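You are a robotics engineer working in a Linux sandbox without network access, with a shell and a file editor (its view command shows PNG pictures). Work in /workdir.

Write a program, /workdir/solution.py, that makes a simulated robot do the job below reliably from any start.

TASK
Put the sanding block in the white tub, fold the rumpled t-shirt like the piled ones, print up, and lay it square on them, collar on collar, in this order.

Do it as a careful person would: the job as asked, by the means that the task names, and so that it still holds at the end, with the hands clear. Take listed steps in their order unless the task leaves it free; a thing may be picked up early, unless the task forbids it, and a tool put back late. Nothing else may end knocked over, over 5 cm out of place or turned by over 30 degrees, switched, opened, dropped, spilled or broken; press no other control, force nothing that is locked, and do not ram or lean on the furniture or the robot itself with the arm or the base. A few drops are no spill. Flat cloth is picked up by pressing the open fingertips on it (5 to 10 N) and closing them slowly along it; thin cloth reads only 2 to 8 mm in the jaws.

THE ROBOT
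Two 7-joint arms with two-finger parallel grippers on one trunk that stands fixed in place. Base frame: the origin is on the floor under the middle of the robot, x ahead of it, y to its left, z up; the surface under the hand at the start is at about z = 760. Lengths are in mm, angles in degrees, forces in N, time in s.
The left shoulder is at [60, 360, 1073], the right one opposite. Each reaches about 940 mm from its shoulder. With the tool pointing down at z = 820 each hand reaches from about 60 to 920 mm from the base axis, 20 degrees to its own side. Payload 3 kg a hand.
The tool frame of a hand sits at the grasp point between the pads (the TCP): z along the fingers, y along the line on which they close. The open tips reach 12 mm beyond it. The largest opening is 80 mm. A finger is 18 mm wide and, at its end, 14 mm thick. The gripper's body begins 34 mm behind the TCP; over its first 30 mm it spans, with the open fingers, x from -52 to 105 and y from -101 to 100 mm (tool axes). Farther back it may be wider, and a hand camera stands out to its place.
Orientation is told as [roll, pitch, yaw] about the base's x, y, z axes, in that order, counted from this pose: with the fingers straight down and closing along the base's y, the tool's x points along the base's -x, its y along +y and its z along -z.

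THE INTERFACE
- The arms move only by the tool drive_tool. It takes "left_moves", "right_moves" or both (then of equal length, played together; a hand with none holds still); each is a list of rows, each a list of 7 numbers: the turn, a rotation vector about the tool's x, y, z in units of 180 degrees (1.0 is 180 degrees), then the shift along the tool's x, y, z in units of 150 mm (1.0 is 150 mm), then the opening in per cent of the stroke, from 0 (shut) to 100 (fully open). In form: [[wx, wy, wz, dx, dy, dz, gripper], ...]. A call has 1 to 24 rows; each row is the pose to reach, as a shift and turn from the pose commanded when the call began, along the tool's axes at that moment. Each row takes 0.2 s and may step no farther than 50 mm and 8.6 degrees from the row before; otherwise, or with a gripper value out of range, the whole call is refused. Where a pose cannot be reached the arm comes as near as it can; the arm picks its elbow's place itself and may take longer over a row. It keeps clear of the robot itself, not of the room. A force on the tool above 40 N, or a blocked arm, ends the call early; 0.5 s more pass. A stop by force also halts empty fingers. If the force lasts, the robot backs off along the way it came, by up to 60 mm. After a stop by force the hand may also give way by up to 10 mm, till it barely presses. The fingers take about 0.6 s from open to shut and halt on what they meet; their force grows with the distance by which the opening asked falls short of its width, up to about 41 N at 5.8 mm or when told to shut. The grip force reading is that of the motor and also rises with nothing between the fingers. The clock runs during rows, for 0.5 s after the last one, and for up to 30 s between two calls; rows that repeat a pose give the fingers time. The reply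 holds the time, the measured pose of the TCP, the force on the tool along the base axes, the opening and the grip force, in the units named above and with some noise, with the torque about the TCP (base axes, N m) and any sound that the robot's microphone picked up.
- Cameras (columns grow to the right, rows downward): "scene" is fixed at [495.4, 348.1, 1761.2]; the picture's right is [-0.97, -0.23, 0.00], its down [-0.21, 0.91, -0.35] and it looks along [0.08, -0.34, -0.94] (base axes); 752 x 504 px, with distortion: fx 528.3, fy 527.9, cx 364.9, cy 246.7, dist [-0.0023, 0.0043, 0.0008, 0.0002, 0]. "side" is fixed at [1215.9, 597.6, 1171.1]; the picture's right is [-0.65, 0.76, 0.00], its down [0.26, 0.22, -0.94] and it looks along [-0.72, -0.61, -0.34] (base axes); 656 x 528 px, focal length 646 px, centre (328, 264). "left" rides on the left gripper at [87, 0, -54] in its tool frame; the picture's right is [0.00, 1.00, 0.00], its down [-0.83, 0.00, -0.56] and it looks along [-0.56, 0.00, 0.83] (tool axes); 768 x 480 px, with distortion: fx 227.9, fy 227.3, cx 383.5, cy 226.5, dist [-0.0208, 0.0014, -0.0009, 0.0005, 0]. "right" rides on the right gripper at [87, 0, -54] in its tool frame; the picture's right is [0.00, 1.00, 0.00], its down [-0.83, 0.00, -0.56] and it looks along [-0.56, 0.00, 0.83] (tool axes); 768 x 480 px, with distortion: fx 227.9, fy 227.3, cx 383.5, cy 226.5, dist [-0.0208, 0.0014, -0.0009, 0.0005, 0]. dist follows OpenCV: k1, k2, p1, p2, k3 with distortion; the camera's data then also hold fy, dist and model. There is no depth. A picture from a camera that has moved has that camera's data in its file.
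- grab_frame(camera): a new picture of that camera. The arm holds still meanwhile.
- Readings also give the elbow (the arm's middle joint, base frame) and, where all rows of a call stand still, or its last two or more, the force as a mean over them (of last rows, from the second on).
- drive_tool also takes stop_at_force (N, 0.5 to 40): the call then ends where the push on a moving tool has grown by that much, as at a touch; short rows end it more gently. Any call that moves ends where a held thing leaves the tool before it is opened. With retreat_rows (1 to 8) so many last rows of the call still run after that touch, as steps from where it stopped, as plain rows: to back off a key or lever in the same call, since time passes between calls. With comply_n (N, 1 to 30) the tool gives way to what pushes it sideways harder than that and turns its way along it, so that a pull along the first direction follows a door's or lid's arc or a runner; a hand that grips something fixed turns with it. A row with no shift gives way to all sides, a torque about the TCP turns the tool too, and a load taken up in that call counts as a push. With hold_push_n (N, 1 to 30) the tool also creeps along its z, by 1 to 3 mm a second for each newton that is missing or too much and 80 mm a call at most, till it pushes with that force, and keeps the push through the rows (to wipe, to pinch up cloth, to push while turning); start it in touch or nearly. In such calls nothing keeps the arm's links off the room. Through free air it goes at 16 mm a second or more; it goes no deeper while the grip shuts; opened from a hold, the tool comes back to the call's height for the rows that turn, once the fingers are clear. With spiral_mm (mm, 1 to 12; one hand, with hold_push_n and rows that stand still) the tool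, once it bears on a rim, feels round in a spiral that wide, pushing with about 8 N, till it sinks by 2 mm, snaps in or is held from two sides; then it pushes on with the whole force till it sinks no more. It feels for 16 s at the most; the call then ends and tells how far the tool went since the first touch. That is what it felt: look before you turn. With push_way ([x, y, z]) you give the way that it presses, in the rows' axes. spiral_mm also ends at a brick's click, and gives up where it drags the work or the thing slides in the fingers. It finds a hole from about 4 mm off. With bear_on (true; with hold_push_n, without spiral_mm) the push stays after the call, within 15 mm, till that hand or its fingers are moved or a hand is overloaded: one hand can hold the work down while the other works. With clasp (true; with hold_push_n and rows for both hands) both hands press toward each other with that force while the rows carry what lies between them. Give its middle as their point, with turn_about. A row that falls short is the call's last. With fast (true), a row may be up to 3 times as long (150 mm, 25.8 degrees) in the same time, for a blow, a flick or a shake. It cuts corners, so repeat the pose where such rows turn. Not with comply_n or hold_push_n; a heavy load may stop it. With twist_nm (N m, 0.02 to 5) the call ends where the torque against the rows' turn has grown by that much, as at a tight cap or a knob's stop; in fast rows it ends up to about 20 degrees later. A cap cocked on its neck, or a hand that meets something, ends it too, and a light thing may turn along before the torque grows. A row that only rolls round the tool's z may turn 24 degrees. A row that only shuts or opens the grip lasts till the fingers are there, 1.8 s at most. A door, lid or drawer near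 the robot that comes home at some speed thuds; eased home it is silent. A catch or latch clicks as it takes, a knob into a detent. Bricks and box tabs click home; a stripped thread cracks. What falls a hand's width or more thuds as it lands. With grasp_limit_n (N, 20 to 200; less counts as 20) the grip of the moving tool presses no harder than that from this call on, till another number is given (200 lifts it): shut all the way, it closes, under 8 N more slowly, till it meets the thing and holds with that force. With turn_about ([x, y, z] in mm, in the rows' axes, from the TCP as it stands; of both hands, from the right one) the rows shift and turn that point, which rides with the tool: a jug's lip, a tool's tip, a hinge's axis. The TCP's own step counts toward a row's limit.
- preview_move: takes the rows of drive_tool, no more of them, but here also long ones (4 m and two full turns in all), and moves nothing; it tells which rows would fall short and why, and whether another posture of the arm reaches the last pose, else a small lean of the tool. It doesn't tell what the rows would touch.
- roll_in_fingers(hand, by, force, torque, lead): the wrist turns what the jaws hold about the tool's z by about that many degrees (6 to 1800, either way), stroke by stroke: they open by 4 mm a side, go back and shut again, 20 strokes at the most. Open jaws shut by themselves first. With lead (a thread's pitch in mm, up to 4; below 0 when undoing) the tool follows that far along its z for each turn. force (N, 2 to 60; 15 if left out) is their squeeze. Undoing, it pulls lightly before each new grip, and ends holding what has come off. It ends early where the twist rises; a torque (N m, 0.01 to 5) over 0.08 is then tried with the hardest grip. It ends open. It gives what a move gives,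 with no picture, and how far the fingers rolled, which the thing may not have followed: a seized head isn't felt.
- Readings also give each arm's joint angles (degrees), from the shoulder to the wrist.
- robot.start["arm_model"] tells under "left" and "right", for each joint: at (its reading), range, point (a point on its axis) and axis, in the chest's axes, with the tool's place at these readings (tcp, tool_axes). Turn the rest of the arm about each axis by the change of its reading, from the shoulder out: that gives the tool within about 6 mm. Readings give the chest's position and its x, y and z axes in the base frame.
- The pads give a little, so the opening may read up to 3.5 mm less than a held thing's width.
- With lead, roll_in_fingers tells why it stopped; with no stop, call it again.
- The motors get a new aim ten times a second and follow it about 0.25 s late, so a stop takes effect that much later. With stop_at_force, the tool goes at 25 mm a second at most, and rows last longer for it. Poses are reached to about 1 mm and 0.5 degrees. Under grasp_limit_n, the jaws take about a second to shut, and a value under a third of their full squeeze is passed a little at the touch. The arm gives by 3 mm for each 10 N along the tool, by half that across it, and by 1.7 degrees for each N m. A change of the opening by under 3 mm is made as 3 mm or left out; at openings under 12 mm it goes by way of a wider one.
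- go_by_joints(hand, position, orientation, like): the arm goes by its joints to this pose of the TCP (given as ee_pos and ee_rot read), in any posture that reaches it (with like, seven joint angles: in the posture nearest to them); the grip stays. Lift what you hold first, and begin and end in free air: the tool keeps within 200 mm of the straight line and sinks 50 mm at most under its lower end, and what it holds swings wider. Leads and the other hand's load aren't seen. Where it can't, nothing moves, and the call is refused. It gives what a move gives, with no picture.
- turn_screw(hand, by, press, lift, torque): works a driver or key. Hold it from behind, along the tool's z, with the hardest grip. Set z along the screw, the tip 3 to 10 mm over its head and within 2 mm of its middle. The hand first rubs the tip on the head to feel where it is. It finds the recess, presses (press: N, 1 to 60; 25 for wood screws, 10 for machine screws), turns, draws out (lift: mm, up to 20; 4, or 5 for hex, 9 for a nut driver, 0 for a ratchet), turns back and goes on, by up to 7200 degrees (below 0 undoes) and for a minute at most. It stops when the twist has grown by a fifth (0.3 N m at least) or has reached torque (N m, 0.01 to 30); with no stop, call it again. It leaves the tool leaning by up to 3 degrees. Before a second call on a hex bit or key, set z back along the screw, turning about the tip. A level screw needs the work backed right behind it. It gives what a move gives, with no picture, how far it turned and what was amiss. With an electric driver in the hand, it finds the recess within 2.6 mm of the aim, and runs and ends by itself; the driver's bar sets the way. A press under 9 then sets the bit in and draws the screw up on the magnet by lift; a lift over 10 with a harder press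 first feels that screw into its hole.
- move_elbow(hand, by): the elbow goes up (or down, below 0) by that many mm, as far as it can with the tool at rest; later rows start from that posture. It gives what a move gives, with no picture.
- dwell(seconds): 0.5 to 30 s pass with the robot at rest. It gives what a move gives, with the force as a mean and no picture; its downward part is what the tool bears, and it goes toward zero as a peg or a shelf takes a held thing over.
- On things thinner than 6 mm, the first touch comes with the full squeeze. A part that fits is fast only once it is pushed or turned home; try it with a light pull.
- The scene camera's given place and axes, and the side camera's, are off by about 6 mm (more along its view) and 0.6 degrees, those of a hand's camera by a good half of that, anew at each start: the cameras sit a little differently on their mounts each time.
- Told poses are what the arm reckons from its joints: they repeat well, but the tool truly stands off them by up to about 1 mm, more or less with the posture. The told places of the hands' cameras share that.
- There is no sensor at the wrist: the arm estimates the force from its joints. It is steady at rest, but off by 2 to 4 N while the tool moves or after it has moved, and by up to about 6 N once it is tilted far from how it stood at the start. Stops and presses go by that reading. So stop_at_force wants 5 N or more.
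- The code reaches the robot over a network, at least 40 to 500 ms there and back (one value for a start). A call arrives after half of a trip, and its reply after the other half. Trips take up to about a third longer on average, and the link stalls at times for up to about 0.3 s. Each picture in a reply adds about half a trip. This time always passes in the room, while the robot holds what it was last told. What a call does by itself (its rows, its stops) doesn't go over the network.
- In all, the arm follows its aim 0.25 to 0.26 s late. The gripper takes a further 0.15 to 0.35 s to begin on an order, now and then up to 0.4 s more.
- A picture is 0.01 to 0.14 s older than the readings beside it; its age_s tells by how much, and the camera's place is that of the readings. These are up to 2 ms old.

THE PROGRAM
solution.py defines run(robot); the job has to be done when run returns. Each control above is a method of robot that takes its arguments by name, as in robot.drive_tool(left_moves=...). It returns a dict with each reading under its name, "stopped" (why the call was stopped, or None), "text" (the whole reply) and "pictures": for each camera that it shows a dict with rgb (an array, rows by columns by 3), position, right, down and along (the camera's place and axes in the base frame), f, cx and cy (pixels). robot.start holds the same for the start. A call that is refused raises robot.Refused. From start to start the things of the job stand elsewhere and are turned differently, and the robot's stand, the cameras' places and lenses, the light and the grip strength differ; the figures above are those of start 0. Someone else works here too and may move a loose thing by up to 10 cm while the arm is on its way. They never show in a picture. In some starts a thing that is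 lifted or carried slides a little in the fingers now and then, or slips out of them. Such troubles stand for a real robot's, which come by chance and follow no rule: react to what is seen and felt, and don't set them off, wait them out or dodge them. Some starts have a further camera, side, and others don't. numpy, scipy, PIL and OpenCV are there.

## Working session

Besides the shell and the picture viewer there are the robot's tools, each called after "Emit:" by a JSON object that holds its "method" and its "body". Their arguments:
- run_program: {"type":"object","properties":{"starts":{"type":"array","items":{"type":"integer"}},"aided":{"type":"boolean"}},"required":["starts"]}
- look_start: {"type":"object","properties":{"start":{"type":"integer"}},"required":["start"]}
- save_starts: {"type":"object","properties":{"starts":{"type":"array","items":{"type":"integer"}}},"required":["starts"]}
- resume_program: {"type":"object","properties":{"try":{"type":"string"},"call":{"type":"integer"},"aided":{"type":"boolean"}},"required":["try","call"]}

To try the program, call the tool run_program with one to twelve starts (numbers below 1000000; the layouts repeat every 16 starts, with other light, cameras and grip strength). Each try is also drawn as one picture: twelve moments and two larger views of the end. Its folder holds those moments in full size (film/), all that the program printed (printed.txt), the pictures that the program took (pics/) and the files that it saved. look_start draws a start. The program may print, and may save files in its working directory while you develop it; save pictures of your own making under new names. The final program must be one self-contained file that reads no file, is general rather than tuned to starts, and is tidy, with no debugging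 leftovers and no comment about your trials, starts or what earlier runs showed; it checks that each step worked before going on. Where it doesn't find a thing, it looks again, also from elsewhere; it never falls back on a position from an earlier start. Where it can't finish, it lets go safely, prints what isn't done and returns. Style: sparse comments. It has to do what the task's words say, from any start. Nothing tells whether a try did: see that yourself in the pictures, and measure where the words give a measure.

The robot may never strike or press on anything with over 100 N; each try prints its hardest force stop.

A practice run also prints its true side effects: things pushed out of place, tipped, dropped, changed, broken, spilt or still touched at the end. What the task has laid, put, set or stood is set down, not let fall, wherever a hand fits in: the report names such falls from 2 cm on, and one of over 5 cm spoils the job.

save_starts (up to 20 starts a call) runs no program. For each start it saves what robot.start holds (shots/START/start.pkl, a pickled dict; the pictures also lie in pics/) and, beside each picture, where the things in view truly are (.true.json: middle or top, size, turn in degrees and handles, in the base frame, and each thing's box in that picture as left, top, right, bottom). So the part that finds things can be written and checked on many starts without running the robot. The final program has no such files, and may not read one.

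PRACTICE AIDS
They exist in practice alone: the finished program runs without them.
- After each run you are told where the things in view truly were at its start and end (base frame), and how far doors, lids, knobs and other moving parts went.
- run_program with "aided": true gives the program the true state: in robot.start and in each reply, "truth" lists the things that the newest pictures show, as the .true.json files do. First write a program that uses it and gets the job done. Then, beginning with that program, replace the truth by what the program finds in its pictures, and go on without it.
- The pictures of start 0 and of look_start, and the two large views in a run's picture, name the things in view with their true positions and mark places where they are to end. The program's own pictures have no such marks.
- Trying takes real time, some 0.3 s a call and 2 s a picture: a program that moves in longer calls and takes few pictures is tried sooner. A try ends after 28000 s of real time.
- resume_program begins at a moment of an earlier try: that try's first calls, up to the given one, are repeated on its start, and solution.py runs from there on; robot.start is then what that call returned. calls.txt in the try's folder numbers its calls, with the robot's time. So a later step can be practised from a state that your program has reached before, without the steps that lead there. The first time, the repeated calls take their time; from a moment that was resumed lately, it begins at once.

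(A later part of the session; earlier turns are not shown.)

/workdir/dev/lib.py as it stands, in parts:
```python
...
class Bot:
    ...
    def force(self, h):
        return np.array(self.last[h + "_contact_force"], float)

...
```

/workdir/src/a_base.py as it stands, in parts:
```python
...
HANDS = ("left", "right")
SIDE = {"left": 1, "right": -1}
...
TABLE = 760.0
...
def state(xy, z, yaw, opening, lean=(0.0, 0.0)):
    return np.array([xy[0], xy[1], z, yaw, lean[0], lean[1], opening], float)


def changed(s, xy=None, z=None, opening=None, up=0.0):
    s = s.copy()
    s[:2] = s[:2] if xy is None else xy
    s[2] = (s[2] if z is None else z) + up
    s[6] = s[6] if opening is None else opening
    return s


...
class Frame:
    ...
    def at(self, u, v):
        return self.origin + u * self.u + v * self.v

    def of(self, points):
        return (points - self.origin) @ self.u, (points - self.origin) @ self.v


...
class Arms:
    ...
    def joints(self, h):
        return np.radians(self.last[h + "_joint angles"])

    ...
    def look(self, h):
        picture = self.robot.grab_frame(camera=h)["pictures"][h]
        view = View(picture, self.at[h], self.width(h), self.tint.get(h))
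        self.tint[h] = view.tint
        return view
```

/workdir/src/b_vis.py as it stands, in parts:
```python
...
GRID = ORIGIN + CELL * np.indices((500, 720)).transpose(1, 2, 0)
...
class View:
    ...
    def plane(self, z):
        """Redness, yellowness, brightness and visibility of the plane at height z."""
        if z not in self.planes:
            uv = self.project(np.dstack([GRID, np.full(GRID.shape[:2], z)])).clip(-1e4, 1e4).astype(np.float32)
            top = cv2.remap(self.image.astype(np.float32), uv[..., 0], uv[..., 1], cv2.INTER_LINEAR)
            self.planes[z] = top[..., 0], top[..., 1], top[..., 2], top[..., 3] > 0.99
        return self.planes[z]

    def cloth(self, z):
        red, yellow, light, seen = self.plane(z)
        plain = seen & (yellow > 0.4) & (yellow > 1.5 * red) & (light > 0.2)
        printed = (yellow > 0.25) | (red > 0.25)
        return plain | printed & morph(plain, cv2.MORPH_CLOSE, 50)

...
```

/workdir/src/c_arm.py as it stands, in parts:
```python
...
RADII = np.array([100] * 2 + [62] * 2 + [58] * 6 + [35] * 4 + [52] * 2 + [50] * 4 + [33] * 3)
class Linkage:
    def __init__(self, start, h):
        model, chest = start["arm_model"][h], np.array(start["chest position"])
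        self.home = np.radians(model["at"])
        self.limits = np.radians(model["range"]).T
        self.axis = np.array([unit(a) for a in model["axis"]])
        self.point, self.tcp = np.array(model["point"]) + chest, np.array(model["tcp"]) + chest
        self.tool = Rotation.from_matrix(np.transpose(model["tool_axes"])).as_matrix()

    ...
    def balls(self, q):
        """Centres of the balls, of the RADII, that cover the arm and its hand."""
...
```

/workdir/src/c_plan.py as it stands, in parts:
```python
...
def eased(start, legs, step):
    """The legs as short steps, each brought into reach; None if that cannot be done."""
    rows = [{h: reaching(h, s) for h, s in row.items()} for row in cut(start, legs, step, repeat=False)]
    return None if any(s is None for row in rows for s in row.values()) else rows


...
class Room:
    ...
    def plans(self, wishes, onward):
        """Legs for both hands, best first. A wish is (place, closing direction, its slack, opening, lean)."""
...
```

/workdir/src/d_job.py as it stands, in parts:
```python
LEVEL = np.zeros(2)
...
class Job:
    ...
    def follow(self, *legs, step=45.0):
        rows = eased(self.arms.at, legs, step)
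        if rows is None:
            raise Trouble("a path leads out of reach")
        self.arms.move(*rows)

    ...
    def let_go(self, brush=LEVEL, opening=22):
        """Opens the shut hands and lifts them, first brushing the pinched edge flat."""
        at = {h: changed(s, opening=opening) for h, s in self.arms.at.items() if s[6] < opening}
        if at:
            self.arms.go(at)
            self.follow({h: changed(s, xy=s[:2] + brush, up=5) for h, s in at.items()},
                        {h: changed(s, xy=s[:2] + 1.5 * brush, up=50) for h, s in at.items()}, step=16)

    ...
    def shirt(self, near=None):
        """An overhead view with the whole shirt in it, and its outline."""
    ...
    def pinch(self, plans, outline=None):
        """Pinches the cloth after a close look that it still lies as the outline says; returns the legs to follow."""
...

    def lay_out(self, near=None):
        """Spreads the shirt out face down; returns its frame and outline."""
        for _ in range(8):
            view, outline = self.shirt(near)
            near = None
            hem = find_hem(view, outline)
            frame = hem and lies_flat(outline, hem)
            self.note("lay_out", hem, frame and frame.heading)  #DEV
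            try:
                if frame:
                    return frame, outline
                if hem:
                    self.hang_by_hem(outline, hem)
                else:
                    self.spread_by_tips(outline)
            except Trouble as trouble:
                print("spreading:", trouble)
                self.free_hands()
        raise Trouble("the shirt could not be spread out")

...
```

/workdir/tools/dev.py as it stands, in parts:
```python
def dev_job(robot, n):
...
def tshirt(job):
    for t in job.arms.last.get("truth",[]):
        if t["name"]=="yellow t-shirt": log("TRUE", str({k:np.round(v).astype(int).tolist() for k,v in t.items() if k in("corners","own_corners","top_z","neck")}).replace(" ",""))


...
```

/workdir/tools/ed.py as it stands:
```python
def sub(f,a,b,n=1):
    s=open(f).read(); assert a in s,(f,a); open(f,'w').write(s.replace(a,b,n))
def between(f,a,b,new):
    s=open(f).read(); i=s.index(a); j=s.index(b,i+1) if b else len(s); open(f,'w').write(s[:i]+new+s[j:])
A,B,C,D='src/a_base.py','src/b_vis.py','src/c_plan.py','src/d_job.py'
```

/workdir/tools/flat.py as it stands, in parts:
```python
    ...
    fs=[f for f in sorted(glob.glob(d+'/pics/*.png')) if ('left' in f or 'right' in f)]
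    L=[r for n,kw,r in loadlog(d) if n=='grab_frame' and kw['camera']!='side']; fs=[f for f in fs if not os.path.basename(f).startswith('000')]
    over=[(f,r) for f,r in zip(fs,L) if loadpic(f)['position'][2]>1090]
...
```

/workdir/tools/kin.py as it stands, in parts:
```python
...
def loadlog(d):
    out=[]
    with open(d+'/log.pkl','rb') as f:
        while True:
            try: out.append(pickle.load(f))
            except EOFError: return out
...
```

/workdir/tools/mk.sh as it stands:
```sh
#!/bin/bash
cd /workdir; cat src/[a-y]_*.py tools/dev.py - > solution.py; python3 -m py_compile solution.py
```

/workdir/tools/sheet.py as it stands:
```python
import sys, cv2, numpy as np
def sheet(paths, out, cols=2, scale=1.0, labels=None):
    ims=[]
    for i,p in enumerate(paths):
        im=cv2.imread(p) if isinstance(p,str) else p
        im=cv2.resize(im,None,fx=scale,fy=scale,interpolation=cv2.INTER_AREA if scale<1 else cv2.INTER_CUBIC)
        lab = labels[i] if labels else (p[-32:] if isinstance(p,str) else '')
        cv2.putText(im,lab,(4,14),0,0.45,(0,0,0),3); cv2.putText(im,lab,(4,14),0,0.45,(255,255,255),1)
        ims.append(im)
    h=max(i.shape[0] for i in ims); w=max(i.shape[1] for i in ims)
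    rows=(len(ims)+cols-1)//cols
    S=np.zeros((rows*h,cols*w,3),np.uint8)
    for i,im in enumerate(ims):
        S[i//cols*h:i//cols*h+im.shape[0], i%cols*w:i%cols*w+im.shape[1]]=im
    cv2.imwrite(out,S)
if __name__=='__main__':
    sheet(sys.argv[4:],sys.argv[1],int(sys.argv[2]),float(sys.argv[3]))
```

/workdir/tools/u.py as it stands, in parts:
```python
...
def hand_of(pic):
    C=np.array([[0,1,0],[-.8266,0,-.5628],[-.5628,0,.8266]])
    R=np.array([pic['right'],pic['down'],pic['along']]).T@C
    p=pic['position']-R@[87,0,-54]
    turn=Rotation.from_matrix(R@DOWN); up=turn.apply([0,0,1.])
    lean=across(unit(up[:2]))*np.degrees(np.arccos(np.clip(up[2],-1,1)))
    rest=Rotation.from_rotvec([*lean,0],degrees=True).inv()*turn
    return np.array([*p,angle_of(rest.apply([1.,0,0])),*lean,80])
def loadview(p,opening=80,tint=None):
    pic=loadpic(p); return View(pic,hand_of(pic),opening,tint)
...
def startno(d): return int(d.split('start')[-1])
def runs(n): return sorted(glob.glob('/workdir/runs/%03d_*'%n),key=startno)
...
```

View /workdir/view/a.png

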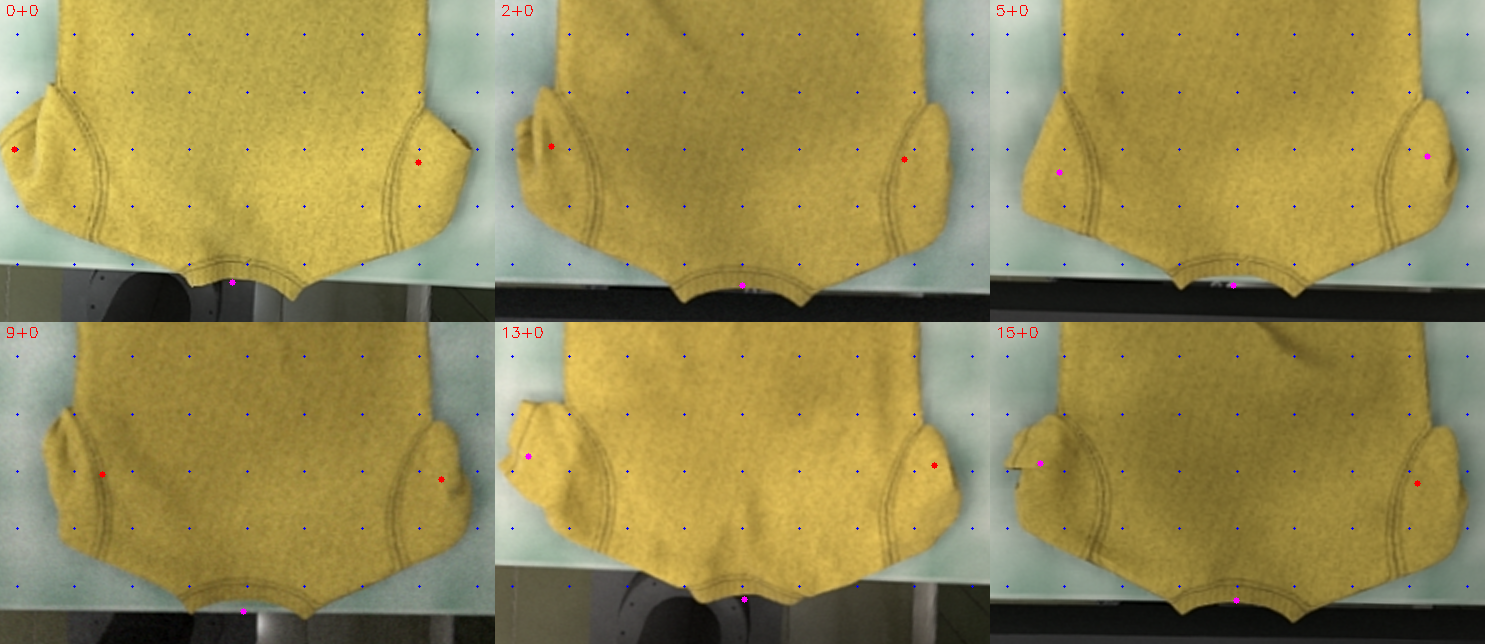

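```bash
cd /workdir && grep -n "grab_frame" runs/035_start9/calls.txt | sed -n 12,22p | cut -c1-100; python3 - <<'E'
exec(open('tools/ed.py').read())
sub(D,"    def lay_out(self, near=None):",'''    def flop_sleeves(self, frame, outline):
        """Lifts the sleeves, which tend to lie turned under, and lays them back with their cuffs outward."""
        tips = {h: sleeve_of(outline, frame, SIDE[h]) for h in HANDS}

        def onward(h, s):
            return [changed(s, xy=s[:2] - SIDE[h] * d * frame.v, z=TABLE + z, opening=0) for d, z in ((5, 60), (15, 100), (30, 80), (70, 26))]

        wishes = {h: (frame.at(u, SIDE[h] * (v - 10)), frame.heading + 90, 30, 26, LEVEL) for h, (u, v) in tips.items()}
        legs = self.pinch(self.room.plans(wishes, onward), outline)
        self.follow(*legs[:2], step=20)
        for h in HANDS: self.arms.look(h)  #DEV
        self.follow(*legs[2:], step=20)
        self.let_go()

    def lay_out(self, near=None):''')
open(B,'a').write('''

def sleeve_of(outline, frame, side):
    """How far along and how far out the outer end of a sleeve lies."""
    u, v = frame.of(outline)
    score = np.where(u > 240, side * v + 0.15 * u, 0)
    return np.array([u, side * v])[:, score > score.max() - 3].mean(1)
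''')
E
tools/mk.sh <<'E'

@guarded
def run(robot):
    job = dev_job(robot, 9)
    frame, outline = job.lay_out(np.array([530,-195.]))
    job.flop_sleeves(frame, outline)
    job.shirt(); tshirt(job)
E
```

```text
53:53 112.3 s grab_frame
54:54 112.9 s grab_frame
65:65 148.2 s grab_frame
68:68 155.8 s grab_frame
69:69 156.4 s grab_frame
79:79 177.3 s grab_frame
83:83 185.6 s grab_frame
84:84 186.2 s grab_frame
93:93 207.5 s grab_frame
101:101 229.4 s grab_frame
102:102 230.0 s grab_frame
```

Emit:
{"method": "resume_program", "body": {"try": "035_start9", "call": 65, "aided": true}}

```text
start 9: the program ran to its end; ended at 182 s after 19 calls; force stops 0; side effects: none; picture: runs/036_start9/film.png
truly, at the start (base frame, mm): sanding block middle [620.0, -261.0, 774.0], turned -91.0 degrees; shirt tub top [758.0, 199.0, 764.0], turned -89.0 degrees; yellow t-shirt middle [433.0, -14.0, 792.0], its own corners (two of the hem, then the upper outer ends) [[354.0, -15.0, 761.0], [427.0, -10.0, 761.0], [479.0, -114.0, 761.0], [382.0, 65.0, 761.0]], the middle of its top edge [516.0, -40.0, 765.0], 20% lying open; folded yellow t-shirt middle [474.0, 224.0, 800.0], turned -88.0 degrees; white tub middle [758.0, 199.0, 800.0], turned -89.0 degrees; folded yellow t-shirt middle [473.0, 216.0, 779.0], turned -90.0 degrees; shirt pile board middle [472.0, 219.0, 764.0], turned -89.0 degrees; paint cup middle [770.0, 400.0, 790.0], turned -90.0 degrees; bead jar lid middle [920.0, 410.0, 847.0], turned -90.0 degrees; glue bowl middle [770.0, 515.0, 780.0], turned -90.0 degrees; bead jar middle [920.0, 410.0, 805.0], turned -90.0 degrees; drying box door middle [851.0, -276.0, 887.0], turned to 0.0 degrees (shut 0.0, open 110.0)
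truly, at the end (base frame, mm): sanding block middle [789.0, 206.0, 778.0], turned 5.0 degrees; shirt tub top [758.0, 199.0, 764.0], turned -89.0 degrees; yellow t-shirt middle [508.0, -197.0, 767.0], its own corners (two of the hem, then the upper outer ends) [[726.0, -27.0, 762.0], [729.0, -349.0, 762.0], [427.0, -347.0, 784.0], [450.0, -42.0, 771.0]], the middle of its top edge [321.0, -199.0, 762.0], 83% lying open; folded yellow t-shirt middle [474.0, 224.0, 800.0], turned -88.0 degrees; drying box door middle [851.0, -276.0, 887.0], turned to 0.0 degrees (shut 0.0, open 110.0); folded yellow t-shirt middle [473.0, 216.0, 779.0], turned -90.0 degrees; shirt pile board middle [472.0, 219.0, 764.0], turned -89.0 degrees
truly, parts that move: drying box door turns from 0 (shut) to 110 (open) degrees: 0 at the start, 0 to 0 on the way, 0 at the end; drying box knob turns from -35 (shut) to 35 (open) degrees: -35 at the start, -35 to -35 on the way, -35 at the end; press screw turns from 0 (shut) to 1620 (open) degrees: 0 at the start, 0 to 0 on the way, 0 at the end; kitchen scale tare button slides from 0 (shut) to 2 (open) mm: -0 at the start, -0 to -0 on the way, -0 at the end; press plate slides from 0 (shut) to 14 (open) mm: -0 at the start, -0 to -0 on the way, -0 at the end; press ram slides from 0 (shut) to 36 (open) mm: 0 at the start, 0 to 0 on the way, 0 at the end; drying box fan turns from 0 (shut) to 360 (open) degrees: 0 at the start, 0 to 0 on the way, 0 at the end
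```

```bash
cd /workdir && cat runs/036_start9/dev.txt; ls runs/036_start9/pics | grep png | tr '\n' ' '; python3 tools/flat.py 36 9 0,1 170 1.5; python3 - <<'E'
import cv2,glob,numpy as np
fs=sorted(glob.glob('/workdir/runs/036_start9/pics/*.png'))
a=cv2.imread('/workdir/view/a.png')
b=np.hstack([cv2.resize(cv2.imread(f)[130:400,200:570],None,fx=1.7,fy=1.7) for f in fs[-3:-1]])
W=max(a.shape[1],b.shape[1])
cv2.imwrite('/workdir/view/a.png',np.vstack([np.pad(r,((0,0),(0,W-r.shape[1]),(0,0))) for r in (a,b)]))
E
```

```text
hemcost -0.9 flat? len 424 skew -0 body 146..159 sh 164 [151] lay_out [[737, -347], [736, -48]] 0
l off 0.08 r off 0.02 [162] pinched l[439,-37,776,0,0,0] w2.2 r[403,-381,775,31,0,-1] w3.4
TRUE {'corners':[[729,-349,762],[726,-27,762],[346,-83,767],[360,-343,772]],'top_z':802,'own_corners':[[726,-27,762],[729,-349,762],[427,-347,784],[450,-42,771]],'neck':[321,-199,762]}
086_right.png 089_right.png 093_left.png 094_right.png 098_left.png 099_right.png 108_right.png 
```

View /workdir/view/a.png

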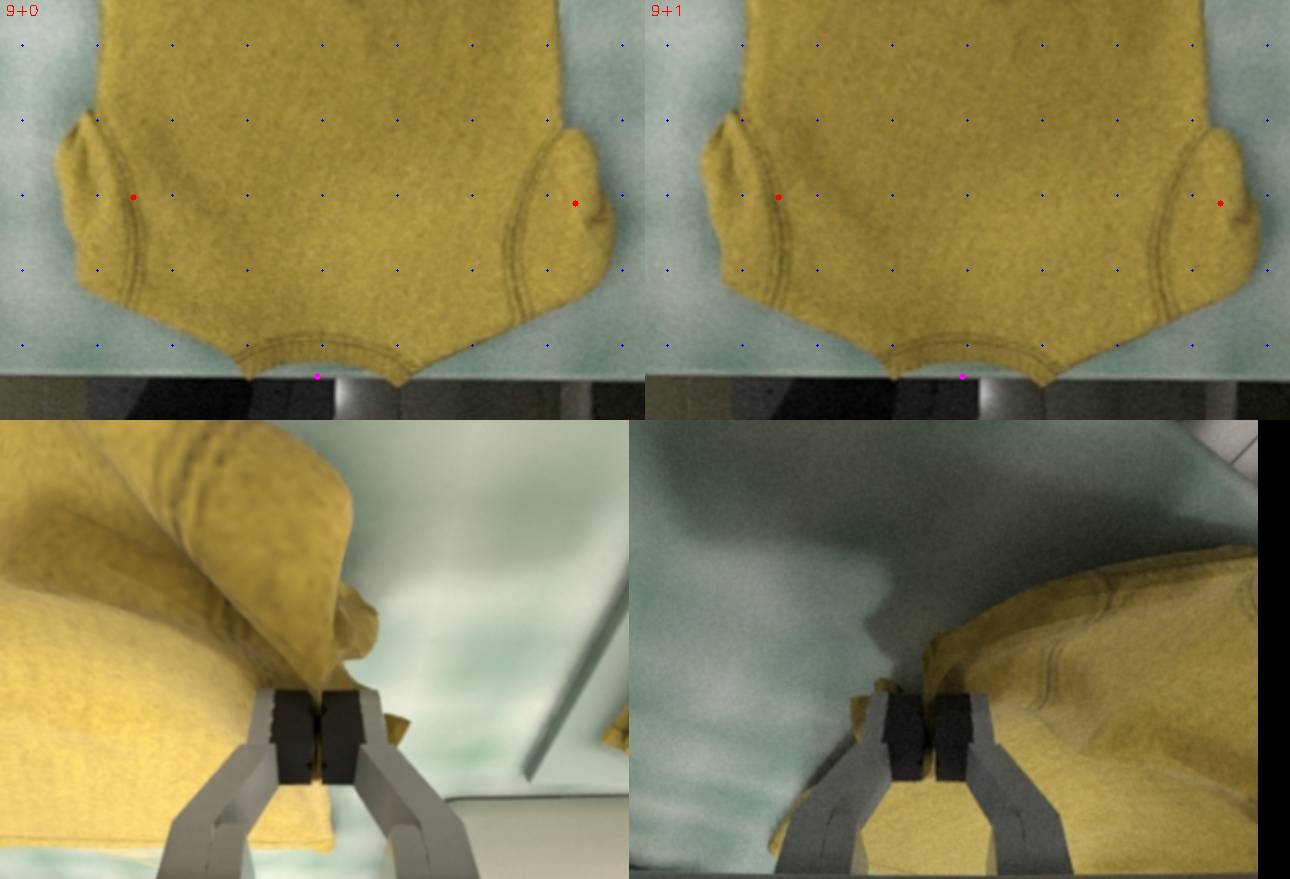

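```bash
cd /workdir && python3 tools/flat.py 36 9 2 170 1.5
```

```text
Traceback (most recent call last):
  File "/workdir/tools/flat.py", line 31, in <module>
    per=min(len(R),int(1500/R[0].shape[1]))
                            ~^^^
IndexError: list index out of range
```

View /workdir/view/a.png

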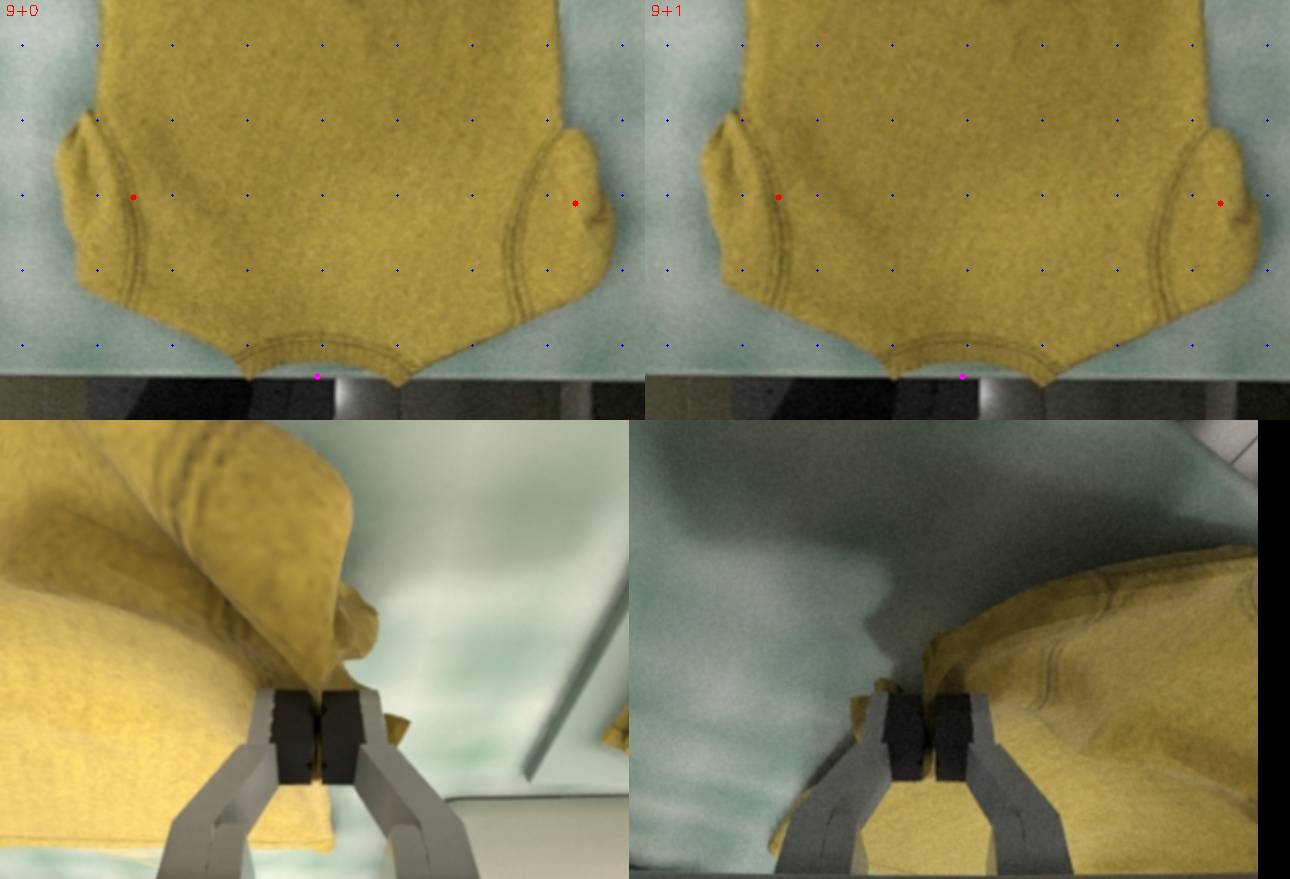

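```bash
cd /workdir && python3 - <<'E'
exec(open('tools/ed.py').read())
sub('tools/flat.py',"fs=[f for f in fs if not os.path.basename(f).startswith('000')]","fs=fs[-len(L):]")
E
sed -i '1a import os; os.path.exists("/workdir/view/a.png") and os.remove("/workdir/view/a.png")' tools/flat.py tools/ov.py
python3 tools/flat.py 36 9 1 170 1.5
```

```text
(no output)
```

View /workdir/view/a.png

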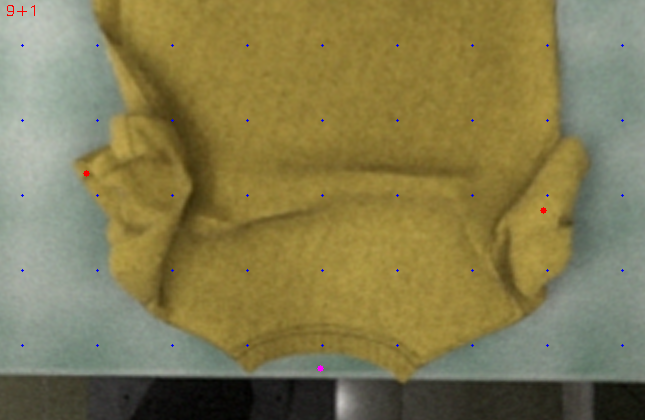

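```bash
cd /workdir && python3 - <<'E'
exec(open('tools/ed.py').read())
between(D,"    def flop_sleeves","    def lay_out","")
E
python3 tools/flat.py 35 0,5,9,15 0,1,2 -25 0.85
```

```text
(no output)
```

View /workdir/view/a.png

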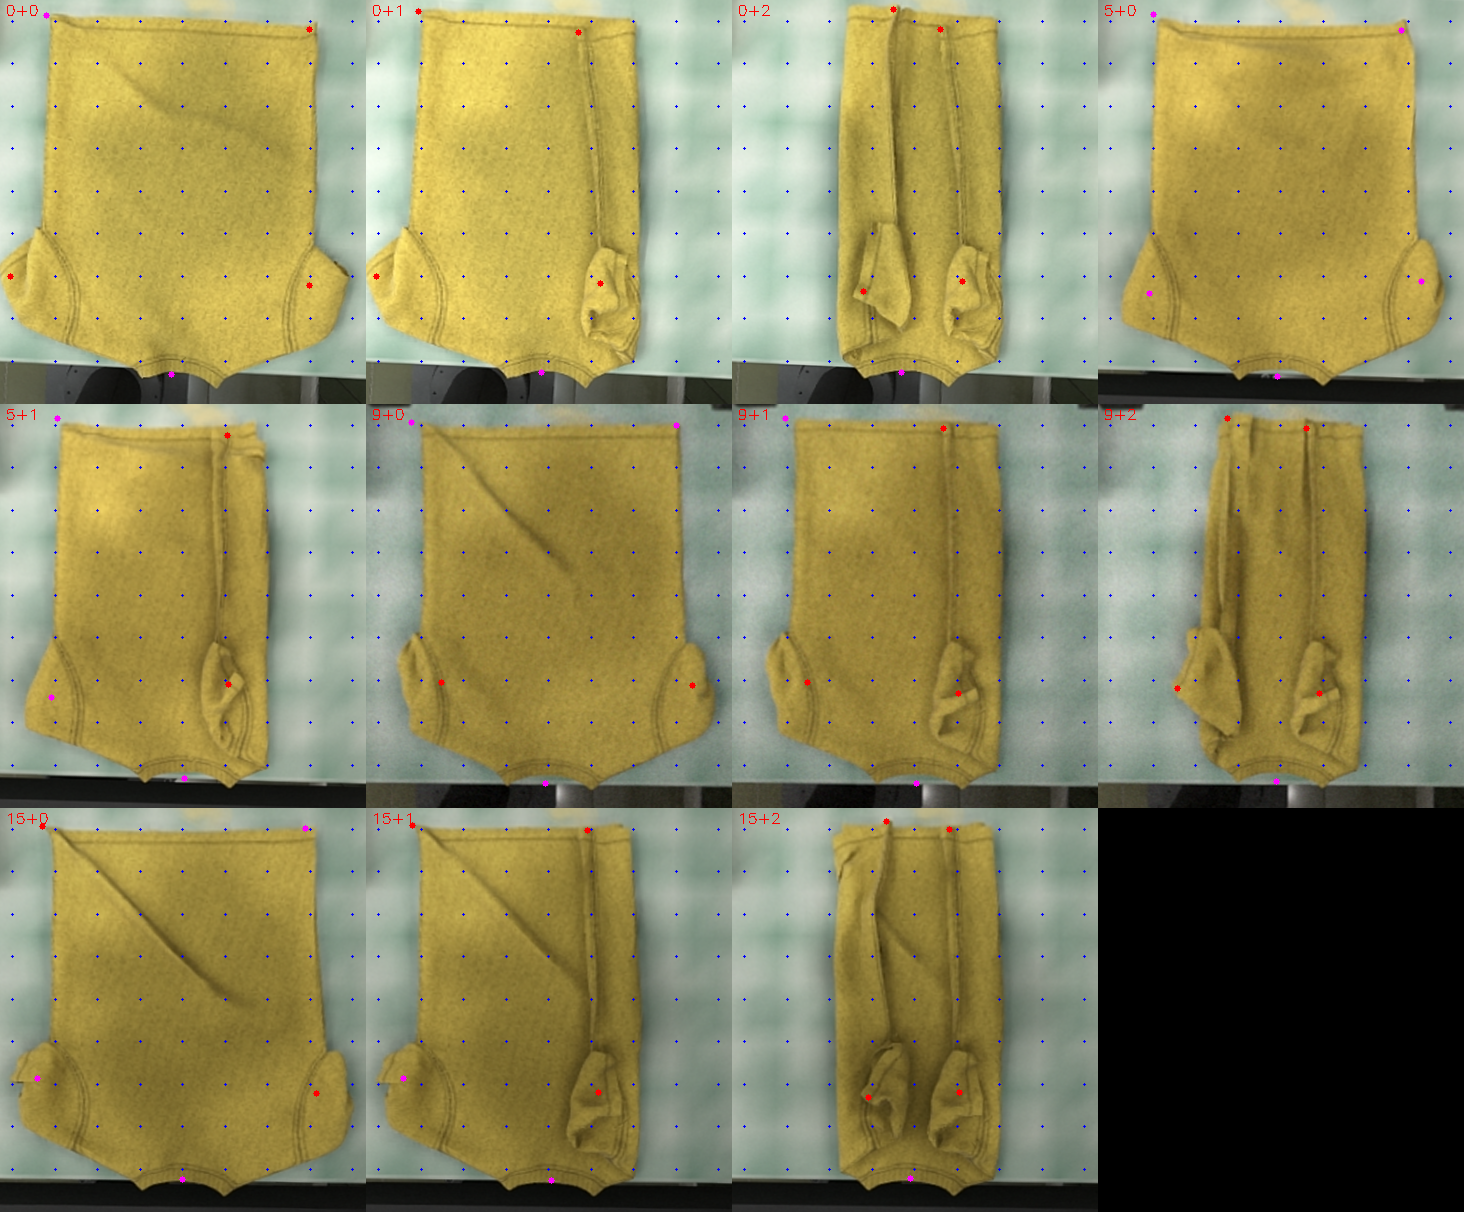

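```bash
cd /workdir && cat > /tmp/cal.py <<'E'
exec(open('/workdir/tools/u.py').read()); exec(open('/workdir/tools/kin.py').read())
log=lambda *a,**k:None
# pairwise offsets of cloth masks: overhead (right cam) against the following close-ups
def shift(a,b,known):
    best=[]
    A=cv2.GaussianBlur(a.astype(np.float32),(0,0),1.5); Bm=cv2.GaussianBlur(b.astype(np.float32),(0,0),1.5)
    idx=np.argwhere(known)
    for dx in range(-9,10):
        for dy in range(-9,10):
            best.append((np.abs(A[idx[:,0]-dx,idx[:,1]-dy]-Bm[known]).mean()+1e-4*np.hypot(dx,dy),2*dx,2*dy))
    return min(best)
for st in (0,2,5,9,13,15):
    d='/workdir/runs/035_start%d'%st
    fs=[f for f in sorted(glob.glob(d+'/pics/*.png')) if ('left' in f or 'right' in f)]
    L=[(kw['camera'],r) for n,kw,r in loadlog(d) if n=='grab_frame' and kw['camera']!='side']; fs=fs[-len(L):]
    over=None; out=[]
    for f,(h,r) in zip(fs,L):
        if r['time']<50: continue
        v=loadview(f,r[h+'_width'])
        if v.eye[2]>1090: over=v; continue
        if over is None: continue
        p=np.array(r[h+'_ee_pos'][:2]); known=v.plane(765)[3]&over.plane(765)[3]&(np.linalg.norm(GRID-p,axis=2)<70)
        e,dx,dy=shift(over.cloth(765),v.cloth(765),known)
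        out.append('%s(%d,%d)y%d:%d,%d'%(h[0],*p,hand_of(v.picture)[3],dx,dy))
    print(st,' '.join(out))
E
python3 /tmp/cal.py
```

```text
Traceback (most recent call last):
  File "/tmp/cal.py", line 18, in <module>
    if r['time']<50: continue
       ~^^^^^^^^
KeyError: 'time'
```

```bash
cd /workdir && python3 - <<'E'
s=open('/tmp/cal.py').read()
s=s.replace("""    L=[(kw['camera'],r) for n,kw,r in loadlog(d) if n=='grab_frame' and kw['camera']!='side']; fs=fs[-len(L):]
""","""    L=[];last=None
    for n,kw,r in loadlog(d):
        if 'time' in r: last=r
        if n=='grab_frame' and kw['camera']!='side': L.append((kw['camera'],last))
    fs=fs[-len(L):]
""")
open('/tmp/cal.py','w').write(s)
E
python3 /tmp/cal.py; cat runs/035_start15/pics/*_right.json | tail -c 700
```

```text
0 l(451,111)y23:-2,8 r(543,-79)y161:-10,12 l(685,15)y65:-2,10 r(711,-269)y5:2,0 l(425,-338)y2:4,10 r(749,-306)y2:2,2 l(735,-19)y2:2,6 r(426,15)y2:2,0 l(770,-92)y137:-6,4 r(764,-233)y92:2,8 l(534,-101)y-87:0,0 r(544,-246)y92:2,10
2 l(517,58)y49:4,-2 r(542,-229)y4:0,-2 l(263,-281)y1:10,2 r(600,-258)y1:2,0 l(593,28)y1:4,-2 r(279,54)y1:2,-2 l(611,-33)y-73:4,-4 r(620,-169)y106:2,-4 l(388,-35)y-88:4,-6 r(392,-189)y91:0,-4
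5 l(259,0)y41:-8,2 r(432,-112)y-162:-12,0 l(535,-53)y61:0,2 r(541,-337)y1:4,-4 l(284,-379)y1:-12,4 r(606,-344)y1:4,-2 l(597,-65)y2:-4,6 r(276,-38)y1:6,2
9 l(379,62)y-106:-2,10 r(483,-116)y-29:4,-4 l(609,-41)y54:-4,10 r(651,-309)y9:2,0 l(395,-375)y-14:-2,2 r(713,-340)y0:2,0 l(711,-68)y0:-4,8 r(386,-52)y0:-4,0 l(738,-142)y-59:2,12 r(727,-274)y105:4,4 l(513,-112)y-89:-2,8 r(517,-274)y90:0,6
13 l(709,42)y36:2,6 r(742,-237)y6:2,-2 l(471,-279)y2:0,-2 r(777,-237)y2:2,-2
15 l(551,16)y32:-2,2 r(486,-269)y-12:2,2 l(281,56)y-20:4,0 r(246,-320)y2:6,6 l(559,14)y39:-2,0 r(531,-276)y-5:2,2 l(261,-289)y0:4,8 r(590,-254)y0:2,4 l(587,32)y0:-4,0 r(275,64)y0:8,-2 l(606,-30)y-89:0,2 r(612,-181)y90:2,4 l(387,-42)y-89:-2,2 r(390,-188)y90:2,6
 0.56, -0.8261], "f": 227.9, "cx": 383.5, "cy": 226.5, "fy": 227.3, "dist": [-0.0208, 0.0014, -0.0009, 0.0005, 0], "model": "radial", "age_s": 0.038}{"position": [330.0, -109.7, 1200.4], "right": [-0.0013, 1.0, -0.0036], "down": [0.9689, 0.0022, 0.2476], "along": [0.2476, -0.0033, -0.9689], "f": 227.9, "cx": 383.5, "cy": 226.5, "fy": 227.3, "dist": [-0.0208, 0.0014, -0.0009, 0.0005, 0], "model": "radial", "age_s": 0.051}{"position": [394.8, -273.8, 896.0], "right": [-0.9965, -0.0074, 0.0837], "down": [0.0407, 0.8295, 0.557], "along": [-0.0736, 0.5585, -0.8262], "f": 227.9, "cx": 383.5, "cy": 226.5, "fy": 227.3, "dist": [-0.0208, 0.0014, -0.0009, 0.0005, 0], "model": "radial", "age_s": 0.028}
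```

```bash
cd /workdir && python3 - <<'E'
exec(open('/workdir/tools/kin.py').read())
import numpy as np
np.set_printoptions(suppress=True,linewidth=200)
L=loadlog('runs/035_start15')
for i,(n,kw,r) in enumerate(L):
    if 'time' in r and 88<r['time']<100:
        print(i,n,round(r['time'],1),len(kw.get('left_moves',[])),*[str(np.round(r[h+k]).astype(int).tolist()).replace(' ','') for h in('left','right') for k in('_ee_pos','_ee_rot','_joint angles','_contact_force')])
        if r['stopped']: print(r['text'][:600]); print(r['right_elbow'])
print(L[0][2]['arm_model']['right']['range'])
L=loadlog('runs/035_start2'); r=L[-1][2]
print(*[str(np.round(r[h+k]).astype(int).tolist()).replace(' ','') for h in('left','right') for k in('_ee_pos','_ee_rot','_joint angles')])
E
```

```text
49 drive_tool 89.9 4 [554,15,775] [0,0,32] [34,37,1,114,-1,29,67] [0,0,8] [488,-269,775] [0,0,-13] [14,21,-2,147,3,12,22] [-2,-1,11]
50 drive_tool 94.5 20 [301,34,1234] [0,0,45] [41,-28,10,122,5,86,94] [0,0,-1] [298,-249,1235] [0,0,0] [22,-53,1,138,1,94,24] [1,-1,-1]
51 drive_tool 95.9 20 [252,32,1232] [0,0,45] [42,-33,13,126,7,86,97] [-1,0,0] [253,-248,1232] [0,0,0] [23,-60,4,142,3,98,25] [1,0,-1]
time: 95.9
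left_ee_pos: [252.3, 32.3, 1231.5]
left_ee_rot: [-0.3, -0.3, 44.6]
left_contact_force: [-1.0, -0.5, 0.0]
left_wrist_torque: [-0.1, -0.03, -0.07]
left_width: 3.1
left_grasp_force: 34.9
left_joint angles: [42.0, -33.1, 13.1, 126.2, 6.8, 86.0, 97.1]
left_elbow: [-30.8, 416.0, 1381.9]
right_ee_pos: [253.4, -248.0, 1232.5]
right_ee_rot: [-0.3, -0.1, 0.1]
right_contact_force: [1.1, -0.1, -0.6]
right_wrist_torque: [-0.08, 0.17, 0.03]
right_width: 2.4
right_grasp_force: 34.7
right_joint angles: [23.2, -60.2, 3.6, 141.7, 2.9, 98.5, 25.3]
right_elbow: [-156.1, -447.0, 1302.0]
left joints allo
[-156.1, -447.0, 1302.0]
52 drive_tool 97.1 1 [253,33,1231] [0,0,45] [42,-33,13,126,7,86,97] [0,0,-1] [254,-248,1233] [0,0,0] [23,-60,4,142,3,98,25] [1,-1,0]
53 drive_tool 98.5 4 [253,32,1282] [0,0,45] [41,-31,13,117,6,93,97] [-1,-1,-1] [253,-249,1282] [0,0,0] [23,-57,3,132,3,104,25] [-1,-1,0]
54 go_by_joints 99.9 0 [253,32,1281] [0,0,45] [41,-31,13,117,6,93,97] [0,-1,-1] [254,-249,1283] [0,0,0] [8,-58,10,132,8,105,16] [-2,0,0]
[[-164.0, 164.0], [-99.0, 99.0], [-164.0, 164.0], [6.0, 174.0], [-164.0, 164.0], [-33.0, 179.0], [-209.0, 119.0]]
[281,484,910] [-18,0,-91] [27,-45,-60,167,-46,70,-81] [278,302,910] [0,0,89] [44,41,34,90,-26,56,-2]
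```

```bash
cd /workdir && head -3 runs/035_start15/dev.txt && python3 - <<'E'
exec(open('/workdir/tools/u.py').read()); exec(open('/workdir/tools/kin.py').read())
L=loadlog('runs/035_start15')
K=Linkage(L[0][2],'right')
for i,(n,kw,r) in enumerate(L):
    if 'time' in r and 79<r['time']<97:
        q=np.radians(r['right_joint angles']); b=K.balls(q)
        print(i,n,round(r['time'],1),len(kw.get('right_moves',[])),np.round(r['right_ee_pos']),np.round(r['right_ee_rot']),np.round(r['right_joint angles']),np.round(kw.get('like',[])),round((b[:,1]-RADII).min()))
q=np.radians(L[49][2]['right_joint angles']); s=state((488,-269),775,-13,0)
legs=[changed(s,up=40),changed(s,xy=(430,-255),up=190),state((334,-248),1240,0,0),state((244,-248),1230,0,0)]
for row in eased({'right':s},[{'right':l} for l in legs],45):
    q=K.follow(q,row['right'])
print(np.degrees(q).round(),(K.balls(q)[:,1]-RADII).min())
E
```

```text
tubfit 0.95 [2] survey [194, -522, 752] [[635, 299], 93] [[355, 356], -1]
[8] block [[488, -204], 151] close [[486, -198], 151]
[12] block gripped l[486,-198,777,-30,0,0] w52.5
41 drive_tool 79.2 1 [ 455. -102. 1120.] [ 0. 20.  0.] [ 25.  -4.   4. 114.  10.  88.  27.] [] -460
43 drive_tool 82.8 10 [ 487. -269.  910.] [  0.   0. -13.] [ 15.  -2.  -4. 149.  -0.  33.  25.] [] -461
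44 go_by_joints 84.2 0 [ 487. -269.  910.] [  0.   0. -13.] [ 15.  -2.  -4. 149.  -0.  34.  25.] [  2.  -3.  10. 149.   1.  33.  24.] -461
45 drive_tool 85.4 3 [ 487. -269.  842.] [  0.   0. -13.] [ 15.   8.  -3. 149.   1.  22.  24.] [] -460
48 drive_tool 87.2 3 [ 488. -269.  779.] [  0.   0. -13.] [ 14.  20.  -2. 147.   3.  13.  23.] [] -460
49 drive_tool 89.9 4 [ 488. -269.  775.] [  0.   0. -13.] [ 14.  21.  -2. 147.   3.  12.  22.] [] -460
50 drive_tool 94.5 20 [ 298. -249. 1235.] [ 0. -0. -0.] [ 22. -53.   1. 138.   1.  94.  24.] [] -547
51 drive_tool 95.9 20 [ 253. -248. 1232.] [-0. -0.  0.] [ 23. -60.   4. 142.   3.  98.  25.] [] -557
[ 24. -62.   3. 143.   3.  99.  26.] -564.3235720697044
```

```bash
cd /workdir && python3 - <<'E'
exec(open('/workdir/tools/u.py').read()); exec(open('/workdir/tools/kin.py').read())
for d in runs(35):
    L=loadlog(d); last=None; out=[]
    for n,kw,r in L:
        if n=='go_by_joints':
            h=kw['hand']; a,b,c=[np.round(x[:3]).astype(int).tolist() for x in(last[h+'_joint angles'],kw['like'],r[h+'_joint angles'])]
            out.append(('%s%s>%s'%(h[0],a,b)+('' if np.abs(np.subtract(b,c)).max()<4 else '!%s'%c)).replace(' ',''))
        if 'time' in r: last=r
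    print(startno(d),*out)
E
```

```text
0 r[-2,20,24]>[18,19,0] r[29,10,16]>[56,10,-10] l[28,38,25]>[67,37,-22] l[8,12,44]>[55,9,0] l[-122,37,103]>[-12,-11,0]
2 r[9,-44,-7]>[0,-44,0] l[19,-26,22]>[44,-25,-10] r[11,7,4]>[5,7,10]![11,7,4] r[28,2,34]>[84,2,-22]![63,2,0] r[28,-4,2]>[19,-4,10]![28,-4,2] r[15,-45,-12]>[0,-44,0] l[6,31,28]>[32,28,0] l[7,-12,64]>[67,-7,0] l[49,8,0]>[26,8,22]
5 l[5,-44,-4]>[28,-48,-22] l[40,-10,24]>[63,-10,0]![57,-10,6] r[-26,15,27]>[1,14,0] r[28,-12,30]>[77,-11,-22]
9 l[30,34,34]>[60,29,0] r[30,-1,14]>[65,-1,-22]![30,-1,14] r[-26,-47,21]>[0,-44,0] l[-8,-21,28]>[16,-19,0]
13 r[24,34,16]>[34,34,0] l[-12,-45,9]>[12,-45,-10]
15 r[5,-44,-4]>[0,-44,0] l[44,-28,8]>[69,-30,-22] r[15,-2,-4]>[2,-3,10]![15,-2,-4] r[23,-57,3]>[8,-58,10] l[45,-54,-34]>[0,-44,0] l[12,24,24]>[35,22,0] r[10,-4,18]>[29,-4,0]![22,-4,7] r[42,3,21]>[85,3,-22]![82,3,-18] r[50,-5,-21]>[19,-4,10]![26,-4,3] r[14,-45,-11]>[0,-44,0] l[4,37,36]>[34,31,0] l[10,-11,61]>[68,-6,0] l[47,8,1]>[26,8,22]![30,8,18] l[38,-50,-65]>[0,-28,-22]
```

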